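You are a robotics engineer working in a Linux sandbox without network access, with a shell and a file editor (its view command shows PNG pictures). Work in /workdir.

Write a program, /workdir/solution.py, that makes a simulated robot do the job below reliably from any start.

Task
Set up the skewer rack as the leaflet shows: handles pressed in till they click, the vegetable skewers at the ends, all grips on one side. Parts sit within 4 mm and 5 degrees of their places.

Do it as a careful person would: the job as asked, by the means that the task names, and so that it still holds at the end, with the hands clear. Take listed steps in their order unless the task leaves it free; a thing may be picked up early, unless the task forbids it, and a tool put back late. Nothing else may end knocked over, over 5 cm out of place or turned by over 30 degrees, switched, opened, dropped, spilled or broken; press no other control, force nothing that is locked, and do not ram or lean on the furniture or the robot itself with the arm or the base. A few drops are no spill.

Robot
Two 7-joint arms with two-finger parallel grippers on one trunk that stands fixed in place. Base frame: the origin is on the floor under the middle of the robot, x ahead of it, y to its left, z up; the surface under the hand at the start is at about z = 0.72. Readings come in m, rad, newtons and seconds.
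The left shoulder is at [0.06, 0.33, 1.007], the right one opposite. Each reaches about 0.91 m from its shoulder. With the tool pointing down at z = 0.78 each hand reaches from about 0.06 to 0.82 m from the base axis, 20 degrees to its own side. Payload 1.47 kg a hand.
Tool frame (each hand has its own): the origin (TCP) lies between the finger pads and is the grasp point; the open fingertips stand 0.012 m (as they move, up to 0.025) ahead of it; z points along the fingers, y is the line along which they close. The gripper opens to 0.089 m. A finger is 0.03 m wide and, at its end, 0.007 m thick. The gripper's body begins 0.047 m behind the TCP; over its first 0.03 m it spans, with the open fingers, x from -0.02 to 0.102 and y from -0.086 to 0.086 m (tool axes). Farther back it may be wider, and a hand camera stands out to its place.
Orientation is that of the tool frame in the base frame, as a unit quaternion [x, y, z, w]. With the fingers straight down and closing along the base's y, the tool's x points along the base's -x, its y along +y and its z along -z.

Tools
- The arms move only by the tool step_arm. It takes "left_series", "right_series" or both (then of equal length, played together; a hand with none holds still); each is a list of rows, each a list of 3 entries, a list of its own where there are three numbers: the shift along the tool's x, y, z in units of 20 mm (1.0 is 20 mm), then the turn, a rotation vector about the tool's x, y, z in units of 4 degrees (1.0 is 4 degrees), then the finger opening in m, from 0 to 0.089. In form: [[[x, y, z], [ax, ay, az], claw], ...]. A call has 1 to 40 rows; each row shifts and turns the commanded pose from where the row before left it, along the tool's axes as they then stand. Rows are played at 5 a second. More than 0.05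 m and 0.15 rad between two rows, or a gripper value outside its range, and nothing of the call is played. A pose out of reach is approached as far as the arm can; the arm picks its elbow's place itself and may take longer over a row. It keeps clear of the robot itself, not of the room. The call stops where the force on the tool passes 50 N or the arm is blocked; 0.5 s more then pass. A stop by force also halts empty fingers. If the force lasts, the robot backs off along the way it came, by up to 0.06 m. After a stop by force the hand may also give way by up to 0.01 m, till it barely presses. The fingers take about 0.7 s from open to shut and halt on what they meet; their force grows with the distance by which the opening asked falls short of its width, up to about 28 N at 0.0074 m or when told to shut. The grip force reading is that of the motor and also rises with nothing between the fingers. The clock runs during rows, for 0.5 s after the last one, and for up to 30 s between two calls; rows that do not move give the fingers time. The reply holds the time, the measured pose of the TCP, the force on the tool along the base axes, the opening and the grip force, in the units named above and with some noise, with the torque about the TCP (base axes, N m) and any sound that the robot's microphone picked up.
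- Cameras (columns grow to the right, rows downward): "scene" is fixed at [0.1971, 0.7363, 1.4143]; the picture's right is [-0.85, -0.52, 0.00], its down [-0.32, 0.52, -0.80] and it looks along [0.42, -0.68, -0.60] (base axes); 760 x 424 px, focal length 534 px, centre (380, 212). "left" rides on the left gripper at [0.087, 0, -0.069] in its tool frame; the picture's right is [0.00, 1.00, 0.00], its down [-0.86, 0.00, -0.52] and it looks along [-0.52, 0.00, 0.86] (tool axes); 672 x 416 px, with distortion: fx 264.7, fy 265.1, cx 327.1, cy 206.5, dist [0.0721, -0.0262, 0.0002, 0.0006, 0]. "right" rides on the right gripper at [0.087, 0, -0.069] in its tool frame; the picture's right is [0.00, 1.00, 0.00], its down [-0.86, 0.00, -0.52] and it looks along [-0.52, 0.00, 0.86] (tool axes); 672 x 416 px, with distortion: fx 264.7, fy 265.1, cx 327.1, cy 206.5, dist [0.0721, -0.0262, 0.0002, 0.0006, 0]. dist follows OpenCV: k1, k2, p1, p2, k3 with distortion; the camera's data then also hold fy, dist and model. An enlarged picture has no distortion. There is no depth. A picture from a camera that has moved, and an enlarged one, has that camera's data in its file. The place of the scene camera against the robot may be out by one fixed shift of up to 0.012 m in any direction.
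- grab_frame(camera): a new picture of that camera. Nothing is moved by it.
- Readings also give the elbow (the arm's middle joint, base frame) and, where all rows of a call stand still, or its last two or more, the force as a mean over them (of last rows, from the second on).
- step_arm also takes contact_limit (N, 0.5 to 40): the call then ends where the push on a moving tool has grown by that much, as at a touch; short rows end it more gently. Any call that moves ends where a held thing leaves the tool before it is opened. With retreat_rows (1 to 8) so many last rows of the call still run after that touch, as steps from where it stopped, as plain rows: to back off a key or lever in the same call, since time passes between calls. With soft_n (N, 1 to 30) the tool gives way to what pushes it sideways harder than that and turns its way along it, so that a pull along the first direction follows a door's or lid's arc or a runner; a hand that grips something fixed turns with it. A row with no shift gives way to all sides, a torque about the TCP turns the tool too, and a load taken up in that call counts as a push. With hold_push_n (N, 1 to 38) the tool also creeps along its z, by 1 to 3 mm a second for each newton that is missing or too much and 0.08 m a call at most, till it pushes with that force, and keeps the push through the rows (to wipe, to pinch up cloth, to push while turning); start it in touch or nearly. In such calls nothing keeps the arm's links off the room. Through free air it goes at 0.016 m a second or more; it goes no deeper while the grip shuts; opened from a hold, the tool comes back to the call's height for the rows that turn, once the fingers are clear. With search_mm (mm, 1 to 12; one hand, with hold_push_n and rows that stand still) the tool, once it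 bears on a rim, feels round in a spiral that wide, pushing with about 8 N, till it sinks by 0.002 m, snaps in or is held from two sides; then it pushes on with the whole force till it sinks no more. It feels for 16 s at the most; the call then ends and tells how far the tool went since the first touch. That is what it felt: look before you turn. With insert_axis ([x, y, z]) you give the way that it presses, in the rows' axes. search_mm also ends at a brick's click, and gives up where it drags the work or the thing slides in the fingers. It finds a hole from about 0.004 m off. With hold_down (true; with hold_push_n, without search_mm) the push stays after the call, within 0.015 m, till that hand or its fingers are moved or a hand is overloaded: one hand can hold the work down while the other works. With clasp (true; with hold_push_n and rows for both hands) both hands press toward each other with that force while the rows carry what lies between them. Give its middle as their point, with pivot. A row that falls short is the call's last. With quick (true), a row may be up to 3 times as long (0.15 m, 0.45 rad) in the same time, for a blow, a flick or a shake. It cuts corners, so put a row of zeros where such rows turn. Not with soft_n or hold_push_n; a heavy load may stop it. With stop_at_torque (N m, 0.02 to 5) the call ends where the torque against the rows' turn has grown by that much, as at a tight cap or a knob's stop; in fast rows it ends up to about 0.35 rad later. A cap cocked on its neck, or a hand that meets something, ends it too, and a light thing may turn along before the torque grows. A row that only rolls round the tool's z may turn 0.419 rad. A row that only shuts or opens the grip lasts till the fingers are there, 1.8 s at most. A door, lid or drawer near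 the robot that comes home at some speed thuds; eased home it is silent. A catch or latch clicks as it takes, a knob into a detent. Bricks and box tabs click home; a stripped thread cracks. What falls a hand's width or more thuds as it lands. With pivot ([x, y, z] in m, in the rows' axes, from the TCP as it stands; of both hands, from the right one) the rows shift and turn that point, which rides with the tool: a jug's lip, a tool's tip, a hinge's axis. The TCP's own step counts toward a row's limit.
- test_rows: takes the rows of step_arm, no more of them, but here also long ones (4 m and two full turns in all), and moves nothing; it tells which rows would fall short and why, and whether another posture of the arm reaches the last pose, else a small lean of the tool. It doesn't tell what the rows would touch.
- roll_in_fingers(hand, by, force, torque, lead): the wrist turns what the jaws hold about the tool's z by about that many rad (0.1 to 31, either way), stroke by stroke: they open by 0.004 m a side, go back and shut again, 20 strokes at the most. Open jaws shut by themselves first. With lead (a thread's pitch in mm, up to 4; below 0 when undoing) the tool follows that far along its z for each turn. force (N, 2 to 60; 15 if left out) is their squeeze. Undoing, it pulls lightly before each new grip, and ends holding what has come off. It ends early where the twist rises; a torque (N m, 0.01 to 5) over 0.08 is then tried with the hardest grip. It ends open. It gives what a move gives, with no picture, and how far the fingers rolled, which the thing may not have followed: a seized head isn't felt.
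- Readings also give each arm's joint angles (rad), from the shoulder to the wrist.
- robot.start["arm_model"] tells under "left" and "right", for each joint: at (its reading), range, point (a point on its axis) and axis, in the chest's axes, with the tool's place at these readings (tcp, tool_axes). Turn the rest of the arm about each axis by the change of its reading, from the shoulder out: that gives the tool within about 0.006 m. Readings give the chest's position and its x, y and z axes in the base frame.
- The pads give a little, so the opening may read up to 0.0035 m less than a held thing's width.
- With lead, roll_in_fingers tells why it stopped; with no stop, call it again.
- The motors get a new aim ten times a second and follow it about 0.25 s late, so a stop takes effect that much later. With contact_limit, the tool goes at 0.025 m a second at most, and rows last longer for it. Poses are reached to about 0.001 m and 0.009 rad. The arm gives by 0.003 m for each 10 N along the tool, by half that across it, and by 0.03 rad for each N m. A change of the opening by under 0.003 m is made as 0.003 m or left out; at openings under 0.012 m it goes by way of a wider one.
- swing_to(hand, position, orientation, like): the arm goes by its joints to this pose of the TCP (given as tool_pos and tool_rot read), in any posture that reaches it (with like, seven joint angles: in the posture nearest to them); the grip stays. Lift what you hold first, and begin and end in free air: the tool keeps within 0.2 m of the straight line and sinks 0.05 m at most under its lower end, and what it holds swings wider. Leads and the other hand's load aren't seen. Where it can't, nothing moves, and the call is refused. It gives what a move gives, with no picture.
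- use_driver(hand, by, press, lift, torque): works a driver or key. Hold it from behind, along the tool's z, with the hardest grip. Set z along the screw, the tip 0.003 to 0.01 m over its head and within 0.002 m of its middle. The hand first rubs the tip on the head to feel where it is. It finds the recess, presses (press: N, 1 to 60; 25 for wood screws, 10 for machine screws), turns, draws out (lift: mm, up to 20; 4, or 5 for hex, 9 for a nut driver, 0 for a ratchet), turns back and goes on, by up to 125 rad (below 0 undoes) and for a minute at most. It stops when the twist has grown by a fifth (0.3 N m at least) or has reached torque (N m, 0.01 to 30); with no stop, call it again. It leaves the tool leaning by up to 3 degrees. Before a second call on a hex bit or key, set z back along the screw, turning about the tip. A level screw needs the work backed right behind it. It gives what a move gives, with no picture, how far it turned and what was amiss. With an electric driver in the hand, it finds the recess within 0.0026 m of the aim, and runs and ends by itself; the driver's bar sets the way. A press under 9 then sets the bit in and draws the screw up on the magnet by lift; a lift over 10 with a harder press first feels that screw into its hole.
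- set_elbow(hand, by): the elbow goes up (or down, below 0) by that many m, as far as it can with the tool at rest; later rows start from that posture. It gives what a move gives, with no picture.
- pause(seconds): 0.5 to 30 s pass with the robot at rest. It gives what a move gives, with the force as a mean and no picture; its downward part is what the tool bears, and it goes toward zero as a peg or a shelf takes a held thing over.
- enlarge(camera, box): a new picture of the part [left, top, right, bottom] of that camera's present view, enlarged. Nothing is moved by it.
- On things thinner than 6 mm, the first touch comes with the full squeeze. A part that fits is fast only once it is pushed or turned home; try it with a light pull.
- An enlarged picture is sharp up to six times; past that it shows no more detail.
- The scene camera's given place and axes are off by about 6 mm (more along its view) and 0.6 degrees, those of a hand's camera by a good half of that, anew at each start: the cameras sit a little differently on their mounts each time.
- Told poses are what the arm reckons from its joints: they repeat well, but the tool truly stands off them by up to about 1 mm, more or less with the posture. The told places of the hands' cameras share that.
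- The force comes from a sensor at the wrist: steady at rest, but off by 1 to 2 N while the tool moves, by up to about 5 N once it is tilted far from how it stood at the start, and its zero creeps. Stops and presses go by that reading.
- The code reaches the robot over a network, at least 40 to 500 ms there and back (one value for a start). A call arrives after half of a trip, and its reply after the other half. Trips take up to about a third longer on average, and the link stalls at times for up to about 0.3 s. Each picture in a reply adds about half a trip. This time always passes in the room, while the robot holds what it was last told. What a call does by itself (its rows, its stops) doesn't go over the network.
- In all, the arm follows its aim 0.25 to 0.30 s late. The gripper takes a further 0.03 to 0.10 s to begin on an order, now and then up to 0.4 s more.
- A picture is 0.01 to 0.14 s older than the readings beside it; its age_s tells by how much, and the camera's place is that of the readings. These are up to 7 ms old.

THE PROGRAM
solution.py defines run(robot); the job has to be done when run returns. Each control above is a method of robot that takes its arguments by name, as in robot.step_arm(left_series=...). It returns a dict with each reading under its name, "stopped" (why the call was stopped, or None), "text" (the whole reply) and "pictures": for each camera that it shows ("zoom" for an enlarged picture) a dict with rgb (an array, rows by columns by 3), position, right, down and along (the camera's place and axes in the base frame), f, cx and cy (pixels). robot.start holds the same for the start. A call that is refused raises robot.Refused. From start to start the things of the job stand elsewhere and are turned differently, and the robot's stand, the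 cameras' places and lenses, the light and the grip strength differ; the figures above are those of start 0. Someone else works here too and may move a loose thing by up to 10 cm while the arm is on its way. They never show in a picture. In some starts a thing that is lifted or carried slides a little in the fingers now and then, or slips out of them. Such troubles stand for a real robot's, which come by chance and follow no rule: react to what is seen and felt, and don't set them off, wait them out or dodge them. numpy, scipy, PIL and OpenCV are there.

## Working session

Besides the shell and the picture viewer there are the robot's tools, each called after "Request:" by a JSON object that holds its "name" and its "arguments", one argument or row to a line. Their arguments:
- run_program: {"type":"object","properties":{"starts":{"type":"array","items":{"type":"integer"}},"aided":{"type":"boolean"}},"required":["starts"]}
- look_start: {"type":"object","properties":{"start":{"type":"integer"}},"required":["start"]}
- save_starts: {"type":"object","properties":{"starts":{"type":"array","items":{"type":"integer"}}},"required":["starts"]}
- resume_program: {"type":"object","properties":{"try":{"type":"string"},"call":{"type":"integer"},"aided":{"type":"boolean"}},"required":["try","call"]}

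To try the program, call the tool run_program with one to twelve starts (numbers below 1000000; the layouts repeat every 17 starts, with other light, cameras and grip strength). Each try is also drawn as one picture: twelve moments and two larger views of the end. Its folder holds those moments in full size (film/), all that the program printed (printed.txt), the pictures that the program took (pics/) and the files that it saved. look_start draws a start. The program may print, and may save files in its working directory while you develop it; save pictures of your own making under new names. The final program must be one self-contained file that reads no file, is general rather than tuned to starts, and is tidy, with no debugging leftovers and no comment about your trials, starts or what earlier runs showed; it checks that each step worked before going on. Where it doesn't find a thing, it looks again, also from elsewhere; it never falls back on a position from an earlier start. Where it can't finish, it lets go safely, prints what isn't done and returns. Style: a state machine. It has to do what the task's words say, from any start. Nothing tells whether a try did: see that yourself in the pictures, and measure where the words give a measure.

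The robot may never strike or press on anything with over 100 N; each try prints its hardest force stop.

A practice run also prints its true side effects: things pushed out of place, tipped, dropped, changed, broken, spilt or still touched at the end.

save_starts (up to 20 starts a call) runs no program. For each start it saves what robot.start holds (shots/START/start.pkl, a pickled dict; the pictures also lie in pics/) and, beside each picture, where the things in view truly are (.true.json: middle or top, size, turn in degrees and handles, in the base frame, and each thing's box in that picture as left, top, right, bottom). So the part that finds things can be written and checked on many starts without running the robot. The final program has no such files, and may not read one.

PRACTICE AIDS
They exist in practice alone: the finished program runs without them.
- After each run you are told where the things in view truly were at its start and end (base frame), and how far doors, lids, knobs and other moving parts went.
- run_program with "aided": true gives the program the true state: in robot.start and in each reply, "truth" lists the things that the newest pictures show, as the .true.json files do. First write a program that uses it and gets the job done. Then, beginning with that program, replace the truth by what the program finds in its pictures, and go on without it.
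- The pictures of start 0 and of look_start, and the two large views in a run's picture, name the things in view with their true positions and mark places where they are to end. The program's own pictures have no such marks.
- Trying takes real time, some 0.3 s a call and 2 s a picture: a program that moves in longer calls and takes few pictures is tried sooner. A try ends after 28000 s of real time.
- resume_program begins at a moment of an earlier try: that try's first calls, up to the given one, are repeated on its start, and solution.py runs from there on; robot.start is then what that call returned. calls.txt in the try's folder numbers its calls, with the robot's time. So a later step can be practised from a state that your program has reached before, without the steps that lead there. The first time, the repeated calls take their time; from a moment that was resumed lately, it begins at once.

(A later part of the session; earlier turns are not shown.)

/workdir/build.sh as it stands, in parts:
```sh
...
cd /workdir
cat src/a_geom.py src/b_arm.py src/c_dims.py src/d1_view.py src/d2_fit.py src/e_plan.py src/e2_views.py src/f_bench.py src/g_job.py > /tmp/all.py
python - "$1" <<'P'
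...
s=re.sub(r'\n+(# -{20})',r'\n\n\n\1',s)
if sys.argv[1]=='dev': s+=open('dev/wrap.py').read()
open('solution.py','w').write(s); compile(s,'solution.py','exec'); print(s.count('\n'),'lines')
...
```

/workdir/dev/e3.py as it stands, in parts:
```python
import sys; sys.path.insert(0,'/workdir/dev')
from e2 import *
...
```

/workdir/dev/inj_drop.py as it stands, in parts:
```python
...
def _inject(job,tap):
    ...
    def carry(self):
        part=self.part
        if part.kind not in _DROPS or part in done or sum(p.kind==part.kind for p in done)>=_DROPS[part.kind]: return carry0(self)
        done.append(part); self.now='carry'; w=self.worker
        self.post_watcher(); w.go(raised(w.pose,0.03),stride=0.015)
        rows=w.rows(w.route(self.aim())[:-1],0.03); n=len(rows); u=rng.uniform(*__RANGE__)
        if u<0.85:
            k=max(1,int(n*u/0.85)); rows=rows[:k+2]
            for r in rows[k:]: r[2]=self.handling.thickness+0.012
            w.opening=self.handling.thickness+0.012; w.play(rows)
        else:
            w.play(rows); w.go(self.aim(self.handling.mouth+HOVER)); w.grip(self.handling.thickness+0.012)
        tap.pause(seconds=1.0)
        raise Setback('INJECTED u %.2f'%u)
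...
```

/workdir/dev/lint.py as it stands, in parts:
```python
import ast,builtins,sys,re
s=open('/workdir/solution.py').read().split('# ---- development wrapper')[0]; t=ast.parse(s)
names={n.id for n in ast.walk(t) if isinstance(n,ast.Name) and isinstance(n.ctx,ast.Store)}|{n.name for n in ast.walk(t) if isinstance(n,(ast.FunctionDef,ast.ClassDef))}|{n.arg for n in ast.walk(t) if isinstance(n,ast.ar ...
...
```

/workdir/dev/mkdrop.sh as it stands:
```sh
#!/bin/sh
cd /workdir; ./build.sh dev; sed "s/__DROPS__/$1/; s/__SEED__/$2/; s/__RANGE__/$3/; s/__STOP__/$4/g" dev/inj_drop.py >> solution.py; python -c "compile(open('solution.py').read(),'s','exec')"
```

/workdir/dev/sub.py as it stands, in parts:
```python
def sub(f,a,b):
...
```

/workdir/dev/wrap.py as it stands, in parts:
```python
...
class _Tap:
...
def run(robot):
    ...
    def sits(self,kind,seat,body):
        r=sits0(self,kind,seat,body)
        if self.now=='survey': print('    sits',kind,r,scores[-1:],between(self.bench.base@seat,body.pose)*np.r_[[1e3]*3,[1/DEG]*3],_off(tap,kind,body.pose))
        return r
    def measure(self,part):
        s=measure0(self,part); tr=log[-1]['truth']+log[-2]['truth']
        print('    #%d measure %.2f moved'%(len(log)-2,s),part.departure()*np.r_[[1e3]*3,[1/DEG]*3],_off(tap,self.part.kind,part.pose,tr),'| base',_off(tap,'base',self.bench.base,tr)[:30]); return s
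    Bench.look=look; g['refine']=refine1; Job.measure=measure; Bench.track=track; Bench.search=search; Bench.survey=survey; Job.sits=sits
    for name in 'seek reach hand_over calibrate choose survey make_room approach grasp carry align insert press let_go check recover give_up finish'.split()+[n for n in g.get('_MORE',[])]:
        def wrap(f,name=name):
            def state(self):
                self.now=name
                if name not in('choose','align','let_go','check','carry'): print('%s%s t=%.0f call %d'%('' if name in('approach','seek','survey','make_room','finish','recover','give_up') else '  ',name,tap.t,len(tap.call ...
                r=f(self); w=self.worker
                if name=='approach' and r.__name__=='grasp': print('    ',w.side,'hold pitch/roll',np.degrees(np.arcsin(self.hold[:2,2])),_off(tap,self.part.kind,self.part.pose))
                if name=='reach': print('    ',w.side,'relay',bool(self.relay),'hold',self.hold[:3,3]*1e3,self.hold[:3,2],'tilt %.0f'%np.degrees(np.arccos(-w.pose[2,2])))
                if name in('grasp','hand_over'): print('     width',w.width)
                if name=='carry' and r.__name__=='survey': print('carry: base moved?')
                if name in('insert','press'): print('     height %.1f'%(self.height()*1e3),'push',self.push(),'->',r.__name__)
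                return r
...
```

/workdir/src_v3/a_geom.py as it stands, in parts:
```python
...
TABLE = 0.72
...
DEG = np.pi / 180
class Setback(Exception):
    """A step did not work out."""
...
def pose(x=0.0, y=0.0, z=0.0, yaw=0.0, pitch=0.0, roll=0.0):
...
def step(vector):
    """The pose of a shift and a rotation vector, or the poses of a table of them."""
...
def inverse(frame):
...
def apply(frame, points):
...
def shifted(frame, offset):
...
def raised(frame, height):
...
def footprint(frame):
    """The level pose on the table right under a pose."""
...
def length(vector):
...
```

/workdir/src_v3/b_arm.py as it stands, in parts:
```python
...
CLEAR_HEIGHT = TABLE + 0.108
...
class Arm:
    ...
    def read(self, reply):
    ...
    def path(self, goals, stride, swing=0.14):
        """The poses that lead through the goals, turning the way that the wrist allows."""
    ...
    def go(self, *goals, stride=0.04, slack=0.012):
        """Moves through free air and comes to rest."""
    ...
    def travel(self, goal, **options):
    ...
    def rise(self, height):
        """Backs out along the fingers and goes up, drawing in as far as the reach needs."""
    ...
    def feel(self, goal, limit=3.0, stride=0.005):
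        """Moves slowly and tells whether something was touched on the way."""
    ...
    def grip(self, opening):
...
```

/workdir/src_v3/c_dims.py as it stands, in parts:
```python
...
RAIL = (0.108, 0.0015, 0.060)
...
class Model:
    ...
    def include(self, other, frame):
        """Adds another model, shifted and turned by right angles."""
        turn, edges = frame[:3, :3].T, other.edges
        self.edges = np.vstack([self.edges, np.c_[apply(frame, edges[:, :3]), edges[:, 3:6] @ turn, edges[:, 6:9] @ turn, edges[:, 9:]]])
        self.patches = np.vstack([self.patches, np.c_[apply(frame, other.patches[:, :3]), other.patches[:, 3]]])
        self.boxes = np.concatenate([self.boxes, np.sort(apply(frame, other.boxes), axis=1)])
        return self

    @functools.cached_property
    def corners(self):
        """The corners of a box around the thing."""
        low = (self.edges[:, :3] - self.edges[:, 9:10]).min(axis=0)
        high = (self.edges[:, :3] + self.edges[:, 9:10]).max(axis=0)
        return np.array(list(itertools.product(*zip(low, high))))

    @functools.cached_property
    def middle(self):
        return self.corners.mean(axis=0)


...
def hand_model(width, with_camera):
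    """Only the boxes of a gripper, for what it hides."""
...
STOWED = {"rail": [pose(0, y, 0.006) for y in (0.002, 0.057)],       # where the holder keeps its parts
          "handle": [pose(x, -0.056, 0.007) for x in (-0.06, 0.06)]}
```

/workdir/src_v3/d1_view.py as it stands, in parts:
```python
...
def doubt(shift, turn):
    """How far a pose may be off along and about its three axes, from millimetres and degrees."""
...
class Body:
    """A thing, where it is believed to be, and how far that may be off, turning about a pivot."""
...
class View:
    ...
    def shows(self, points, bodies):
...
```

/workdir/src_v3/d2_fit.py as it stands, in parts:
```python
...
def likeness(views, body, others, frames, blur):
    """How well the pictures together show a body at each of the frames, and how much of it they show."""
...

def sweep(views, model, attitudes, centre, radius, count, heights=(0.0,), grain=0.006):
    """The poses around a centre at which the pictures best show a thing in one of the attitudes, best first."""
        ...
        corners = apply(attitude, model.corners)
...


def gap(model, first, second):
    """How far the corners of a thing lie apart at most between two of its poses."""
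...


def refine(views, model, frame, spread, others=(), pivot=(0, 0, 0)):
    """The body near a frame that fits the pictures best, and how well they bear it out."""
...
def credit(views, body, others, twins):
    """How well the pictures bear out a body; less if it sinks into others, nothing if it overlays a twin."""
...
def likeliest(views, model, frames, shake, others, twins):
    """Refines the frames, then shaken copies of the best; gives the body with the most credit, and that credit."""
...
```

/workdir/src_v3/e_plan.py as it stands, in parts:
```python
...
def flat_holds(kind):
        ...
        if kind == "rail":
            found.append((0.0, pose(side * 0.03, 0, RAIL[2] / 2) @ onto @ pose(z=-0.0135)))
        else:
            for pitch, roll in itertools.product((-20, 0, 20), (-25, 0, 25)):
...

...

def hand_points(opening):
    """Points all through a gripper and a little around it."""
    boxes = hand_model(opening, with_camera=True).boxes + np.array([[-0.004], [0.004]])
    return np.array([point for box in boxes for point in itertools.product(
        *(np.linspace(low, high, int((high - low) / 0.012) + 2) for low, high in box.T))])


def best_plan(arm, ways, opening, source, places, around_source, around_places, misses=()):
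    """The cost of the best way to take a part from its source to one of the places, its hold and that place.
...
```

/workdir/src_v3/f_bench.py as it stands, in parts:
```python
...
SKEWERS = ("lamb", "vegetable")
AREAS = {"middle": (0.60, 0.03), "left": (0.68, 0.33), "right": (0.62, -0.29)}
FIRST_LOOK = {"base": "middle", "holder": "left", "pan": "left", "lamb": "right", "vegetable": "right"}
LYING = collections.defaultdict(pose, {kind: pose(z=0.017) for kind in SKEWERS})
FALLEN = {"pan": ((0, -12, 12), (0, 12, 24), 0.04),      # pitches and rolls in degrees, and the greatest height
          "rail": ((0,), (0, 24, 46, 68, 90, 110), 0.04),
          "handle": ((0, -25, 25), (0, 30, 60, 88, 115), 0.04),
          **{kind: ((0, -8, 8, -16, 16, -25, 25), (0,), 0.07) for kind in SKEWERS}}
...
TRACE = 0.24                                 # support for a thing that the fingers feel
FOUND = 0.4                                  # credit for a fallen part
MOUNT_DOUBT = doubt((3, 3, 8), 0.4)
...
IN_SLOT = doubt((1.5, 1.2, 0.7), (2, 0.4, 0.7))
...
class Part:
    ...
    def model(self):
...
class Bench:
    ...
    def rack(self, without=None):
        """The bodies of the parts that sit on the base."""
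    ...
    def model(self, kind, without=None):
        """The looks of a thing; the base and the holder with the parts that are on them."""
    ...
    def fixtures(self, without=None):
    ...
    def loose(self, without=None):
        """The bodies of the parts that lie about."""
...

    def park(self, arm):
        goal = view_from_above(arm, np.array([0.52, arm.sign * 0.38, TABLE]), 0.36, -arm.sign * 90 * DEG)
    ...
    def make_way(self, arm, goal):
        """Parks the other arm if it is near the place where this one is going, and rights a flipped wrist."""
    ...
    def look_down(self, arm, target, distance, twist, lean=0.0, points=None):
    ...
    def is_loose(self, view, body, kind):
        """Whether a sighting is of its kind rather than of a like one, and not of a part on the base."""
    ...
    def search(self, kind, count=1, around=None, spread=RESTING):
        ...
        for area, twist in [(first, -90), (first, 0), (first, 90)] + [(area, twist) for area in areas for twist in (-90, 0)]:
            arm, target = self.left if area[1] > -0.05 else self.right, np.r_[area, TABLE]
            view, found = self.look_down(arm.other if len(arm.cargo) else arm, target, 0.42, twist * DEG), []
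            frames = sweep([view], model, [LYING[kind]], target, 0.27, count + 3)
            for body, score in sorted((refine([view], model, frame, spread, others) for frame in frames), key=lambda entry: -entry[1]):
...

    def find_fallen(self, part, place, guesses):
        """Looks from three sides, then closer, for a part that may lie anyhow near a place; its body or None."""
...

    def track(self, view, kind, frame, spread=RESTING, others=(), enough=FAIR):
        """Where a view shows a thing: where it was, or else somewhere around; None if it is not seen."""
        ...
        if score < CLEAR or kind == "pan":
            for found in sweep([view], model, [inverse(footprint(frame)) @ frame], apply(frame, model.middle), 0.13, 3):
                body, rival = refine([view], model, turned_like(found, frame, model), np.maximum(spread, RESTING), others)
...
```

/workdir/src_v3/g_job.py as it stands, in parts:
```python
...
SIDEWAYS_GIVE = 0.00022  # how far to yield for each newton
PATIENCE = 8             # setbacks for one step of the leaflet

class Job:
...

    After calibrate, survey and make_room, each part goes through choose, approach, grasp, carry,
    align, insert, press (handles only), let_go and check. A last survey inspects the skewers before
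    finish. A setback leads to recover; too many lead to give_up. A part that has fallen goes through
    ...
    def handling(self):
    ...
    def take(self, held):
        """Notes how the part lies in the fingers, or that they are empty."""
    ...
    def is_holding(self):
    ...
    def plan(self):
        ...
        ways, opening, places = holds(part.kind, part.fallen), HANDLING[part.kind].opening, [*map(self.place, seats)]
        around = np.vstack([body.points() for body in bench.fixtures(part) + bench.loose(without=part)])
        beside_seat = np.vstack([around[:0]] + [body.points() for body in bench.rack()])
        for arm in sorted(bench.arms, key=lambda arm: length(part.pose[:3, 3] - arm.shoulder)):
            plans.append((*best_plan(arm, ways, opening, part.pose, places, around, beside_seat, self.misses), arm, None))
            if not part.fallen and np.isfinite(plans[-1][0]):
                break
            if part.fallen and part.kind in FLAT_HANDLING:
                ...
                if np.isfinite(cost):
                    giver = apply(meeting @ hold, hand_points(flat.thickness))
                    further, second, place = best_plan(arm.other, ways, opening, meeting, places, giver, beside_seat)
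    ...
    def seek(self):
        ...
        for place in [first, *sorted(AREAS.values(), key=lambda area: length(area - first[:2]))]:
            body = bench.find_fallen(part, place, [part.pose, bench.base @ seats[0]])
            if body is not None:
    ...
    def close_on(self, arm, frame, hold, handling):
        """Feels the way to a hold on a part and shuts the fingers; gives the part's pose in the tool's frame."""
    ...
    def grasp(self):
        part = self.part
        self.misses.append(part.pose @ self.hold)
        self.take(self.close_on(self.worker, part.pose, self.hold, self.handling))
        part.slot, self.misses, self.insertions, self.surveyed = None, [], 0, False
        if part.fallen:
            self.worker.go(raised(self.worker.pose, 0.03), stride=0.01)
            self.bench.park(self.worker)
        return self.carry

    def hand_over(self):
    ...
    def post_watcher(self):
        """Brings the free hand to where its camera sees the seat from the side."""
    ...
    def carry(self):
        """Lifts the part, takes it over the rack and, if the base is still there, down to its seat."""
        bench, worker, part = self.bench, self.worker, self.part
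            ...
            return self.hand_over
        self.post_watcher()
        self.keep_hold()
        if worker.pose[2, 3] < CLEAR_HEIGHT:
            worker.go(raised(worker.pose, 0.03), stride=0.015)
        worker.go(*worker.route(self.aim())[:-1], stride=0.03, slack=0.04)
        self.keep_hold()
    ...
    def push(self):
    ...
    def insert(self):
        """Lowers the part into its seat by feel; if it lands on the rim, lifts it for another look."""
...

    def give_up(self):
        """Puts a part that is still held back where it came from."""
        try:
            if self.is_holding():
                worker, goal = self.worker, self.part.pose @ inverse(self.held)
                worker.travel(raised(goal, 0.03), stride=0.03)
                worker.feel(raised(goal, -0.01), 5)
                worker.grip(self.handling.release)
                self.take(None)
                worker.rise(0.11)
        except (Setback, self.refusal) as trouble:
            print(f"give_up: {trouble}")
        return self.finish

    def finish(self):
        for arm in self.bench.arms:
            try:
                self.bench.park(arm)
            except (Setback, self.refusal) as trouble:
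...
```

```bash
cd /workdir && cat > /tmp/ed.py <<'E'
import sys; sys.path.insert(0,'/workdir/dev')
from sub import sub
# model filling
sub('src/c_dims.py','''    @functools.cached_property
    def middle(self):
        return self.corners.mean(axis=0)
''','''    @functools.cached_property
    def middle(self):
        return self.corners.mean(axis=0)

    def filling(self, margin=0.0):
        """Points on the edges and all through the boxes, grown by the margin."""
        return np.vstack([self.edges[:, :3]] + [
            list(itertools.product(*(np.linspace(low, high, int((high - low) / 0.01) + 2) for low, high in box.T)))
            for box in self.boxes + np.array([[-margin], [margin]])])
''')
sub('src/e_plan.py','''def hand_points(opening):
    """Points all through a gripper and a little around it."""
    boxes = hand_model(opening, with_camera=True).boxes + np.array([[-0.004], [0.004]])
    return np.array([point for box in boxes for point in itertools.product(
        *(np.linspace(low, high, int((high - low) / 0.012) + 2) for low, high in box.T))])


''','')
sub('src/e_plan.py','''            found.append((0.0, pose(side * 0.03, 0, RAIL[2] / 2) @ onto @ pose(z=-0.0135)))
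''','''            found += [((x / 0.04) ** 2, pose(side * x, 0, RAIL[2] / 2) @ onto @ pose(z=-0.0135)) for x in (0.03, 0.05)]
''')
sub('src/f_bench.py','''          "rail": ((0,), (0, 24, 46, 68, 90, 110), 0.04),
          "handle": ((0, -25, 25), (0, 30, 60, 88, 115), 0.04),''','''          "rail": ((0,), (24, 46, 68, 90, 110), 0.04),
          "handle": ((0, -25, 25), (30, 60, 88, 115), 0.04),''')
sub('src/f_bench.py','''FOUND = 0.4                                  # credit for a fallen part''','''STANDING, FOUND = 0.34, 0.42                 # credit for a fallen part in a slot or seat, and elsewhere''')
sub('src/f_bench.py','''            arm, target = self.left if area[1] > -0.05 else self.right, np.r_[area, TABLE]
            view, found = self.look_down(arm.other if len(arm.cargo) else arm, target, 0.42, twist * DEG), []
''','''            arm, target = self.nearest_arm(area), np.r_[area, TABLE]
            if len(arm.cargo) and abs(area[1]) > FAR_SIDE:
                continue
            view, found = self.look_down(arm.other if len(arm.cargo) else arm, target, 0.42, twist * DEG), []
''')
sub('src/f_bench.py','''    def park(self, arm):''','''    def nearest_arm(self, place):
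        return self.left if place[1] > -0.05 else self.right

    def park(self, arm):''')
sub('src/f_bench.py','''FIRST_LOOK = {''','''FAR_SIDE = 0.17                              # a hand that crosses farther would meet the other one
FIRST_LOOK = {''')
s=open('/workdir/src/f_bench.py').read()
a=s.index('    def find_fallen('); b=s.index('    def track(self')
s=s[:a]+'''    def find_fallen(self, part, place, seat):
        """Looks from three sides, then closer, for a part that may lie anyhow near a place; its body or None."""
        model, (pitches, rolls, top), fixtures = part.model, FALLEN[part.kind], self.fixtures()
        turns = [pose(pitch=pitch * DEG, roll=roll * DEG) for pitch, roll in itertools.product(pitches, rolls)]
        shake = doubt((12, 2, 4), (0, 6, 2)) if part.kind in SKEWERS else doubt(3, (20, 10, 4))
        stowed = [Body(other.model, other.pose) for other in self.parts if other.slot is not None]
        twins = [body for body in stowed + self.rack() + self.loose(without=part)
                 if length(body.model.corners - model.corners) < 0.001]
        homes = [self.base @ seat] + [self.holder @ slot for slot in STOWED.get(part.kind, ())]
        views, frames = [], [part.pose, homes[0]]
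        for distance, radius, grain in ((0.33, 0.15, 0.008), (0.27, 0.035, 0.005)):
            target = np.r_[place[:2], TABLE + 0.025]
            points = target + (radius + length(model.corners[0] - model.middle)) * np.array([X, Y, -X, -Y])
            views += [self.look_down(self.nearest_arm(place), target, distance, twist * DEG, lean * DEG, points)
                      for twist, lean in ((-110, 20), (0, 0), (110, 20))]
            for home in homes if part.kind in STOWED else ():
                body = refine(views, model, home, 1.3 * IN_SLOT, fixtures)[0]
                if credit(views, body, fixtures, twins) > STANDING:
                    return body
            for turn in turns:
                frames += sweep(views[-3:], model, raised(turn, -apply(turn, model.corners)[:, 2].min()), target, radius,
                                25 // len(turns), np.arange(0, top, 1.7 * grain), grain)
            body, score = likeliest(views, model, frames, shake, fixtures, twins)
            place, frames = apply(body.pose, model.middle), [body.pose]
        return body if score > FOUND and self.is_loose(views[-1], body, part.kind) else None

'''+s[b:]
s=s.replace('sweep([view], model, [LYING[kind]], target','sweep([view], model, LYING[kind], target').replace('sweep([view], model, [inverse(footprint(frame)) @ frame], apply','sweep([view], model, inverse(footprint(frame)) @ frame, apply')
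open('/workdir/src/f_bench.py','w').write(s)
s=open('/workdir/src/d2_fit.py').read()
a=s.index('def sweep('); b=s.index('def gap(')
s=s[:a]+'''def sweep(views, model, attitude, centre, radius, count, heights=(0.0,), grain=0.006):
    """The poses around a centre at which the pictures best show a thing that lies in an attitude, best first."""
    line, found, best = np.arange(-radius, radius, grain), [], []
    offsets = np.array([(x, y, z, 0, 0, 0) for x in line for y in line for z in heights if np.hypot(x, y) < radius])
    in_sight = np.any([view.shows(offsets[:, :3] + (*centre[:2], TABLE), []) for view in views], axis=0)
    if not in_sight.any():
        return []
    shifts, corners = step(offsets[in_sight]), apply(attitude, model.corners)
    middle, period = corners.mean(axis=0) * (1, 1, 0), model.period if attitude[2, 2] > 0.99 else 2 * np.pi
    for yaw in np.arange(0, period, 1.5 * grain / np.linalg.norm((corners - middle)[:, :2], axis=1).max()):
        body = Body(model, pose(*centre[:2], TABLE, yaw) @ shifted(attitude, -middle))
        frames = shifts @ body.pose
        scores = sum(view.likeness(body, [], frames, grain / 1.2, count=60)[0] for view in views)
        found += [(scores[index], frames[index].copy()) for index in np.argsort(-scores)[:8 * count]]
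    for _, frame in sorted(found, key=lambda entry: -entry[0]):
        if len(best) < count and all(gap(model, frame, other) > 4.2 * grain for other in best):
            best.append(frame)
    return best


'''+s[b:]
open('/workdir/src/d2_fit.py','w').write(s)
J='src/g_job.py'
sub(J,'''        around = np.vstack([body.points() for body in bench.fixtures(part) + bench.loose(without=part)])
''','''        around = np.vstack([apply(body.pose, body.model.filling()) for body in bench.fixtures(part) + bench.loose(part)])
''')
sub(J,'''        for arm in sorted(bench.arms, key=lambda arm: length(part.pose[:3, 3] - arm.shoulder)):
''','''        for arm in sorted(bench.arms, key=lambda arm: length(part.pose[:3, 3] - arm.shoulder)):
            if arm.sign * part.pose[1, 3] < -FAR_SIDE:
                continue
''')
sub(J,'''giver = apply(meeting @ hold, hand_points(flat.thickness))''','''giver = apply(meeting @ hold, hand_model(flat.thickness, with_camera=True).filling(0.004))''')
sub(J,'''bench.find_fallen(part, place, [part.pose, bench.base @ seats[0]])''','''bench.find_fallen(part, place, seats[0])''')
sub(J,'''        part = self.part
        self.misses.append(part.pose @ self.hold)
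        self.take(self.close_on(self.worker, part.pose, self.hold, self.handling))
        part.slot, self.misses, self.insertions, self.surveyed = None, [], 0, False
        if part.fallen:
            self.worker.go(raised(self.worker.pose, 0.03), stride=0.01)
            self.bench.park(self.worker)
        return self.carry
''','''        self.misses.append(self.part.pose @ self.hold)
        self.tare, self.surveyed = self.worker.force, False
        self.take(self.close_on(self.worker, self.part.pose, self.hold, self.handling))
        return self.lift

    def lift(self):
        """Lifts the part a little, and sets it down again if something else comes along."""
        worker, start = self.worker, self.worker.pose
        self.part.slot = None
        worker.go(raised(start, 0.03), stride=0.015)
        if -self.push()[2] > HEAVIEST:
            worker.go(start, stride=0.005)
            worker.grip(self.handling.release)
            raise Setback(f"something hangs on the {self.handling.name}")
        self.misses, self.insertions = [], 0
        if self.part.fallen:
            self.bench.park(worker)
        return self.carry
''')
sub(J,'''        """Lifts the part, takes it over the rack and, if the base is still there, down to its seat."""''','''        """Takes the part over the rack and, if the base is still there, down to its seat."""''')
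sub(J,'''        if worker.pose[2, 3] < CLEAR_HEIGHT:
            worker.go(raised(worker.pose, 0.03), stride=0.015)
''','')
sub(J,'''PATIENCE = 8 ''','''HEAVIEST = 4.6           # newtons; no part weighs more
PATIENCE = 8 ''')
s=open('/workdir/'+J).read()
a=s.index('    def give_up('); b=s.index('    def finish(')
s=s[:a]+'''    def give_up(self):
        """Sets a part that is still held down where it came from, or else right below the hand."""
        worker = self.worker
        for go_back in (True, False):
            try:
                if self.is_holding():
                    if go_back:
                        self.bench.make_way(worker, self.part.pose)
                        worker.travel(raised(self.part.pose @ inverse(self.held), 0.03), stride=0.03)
                    worker.feel(raised(worker.pose, TABLE - worker.pose[2, 3]), 5)
                    worker.grip(self.handling.release)
                    self.take(None)
                    worker.rise(0.11)
            except (Setback, self.refusal) as trouble:
                print(f"give_up: {trouble}")
        return self.finish

'''+s[b:]
s=s.replace('choose, approach, grasp, carry,\n    align,','choose, approach, grasp, lift,\n    carry, align,')
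open('/workdir/'+J,'w').write(s)
sub('dev/wrap.py','approach grasp carry align','approach grasp lift carry align')
sub('dev/wrap.py',"if name not in('choose','align','let_go','check','carry')","if name not in('choose','align','let_go','check','carry','lift')")
sub('dev/inj_drop.py',"self.post_watcher(); w.go(raised(w.pose,0.03),stride=0.015)","self.post_watcher()")
E
python /tmp/ed.py && ./build.sh dev && python dev/lint.py | head -30
```

```text
1878 lines
undefined set()
unused {None}
attrs never read set()
attrs never set set()
long lines [360, 434, 473, 677, 729, 796, 1034, 1092, 1191, 1276, 1285, 1683] 1775
```

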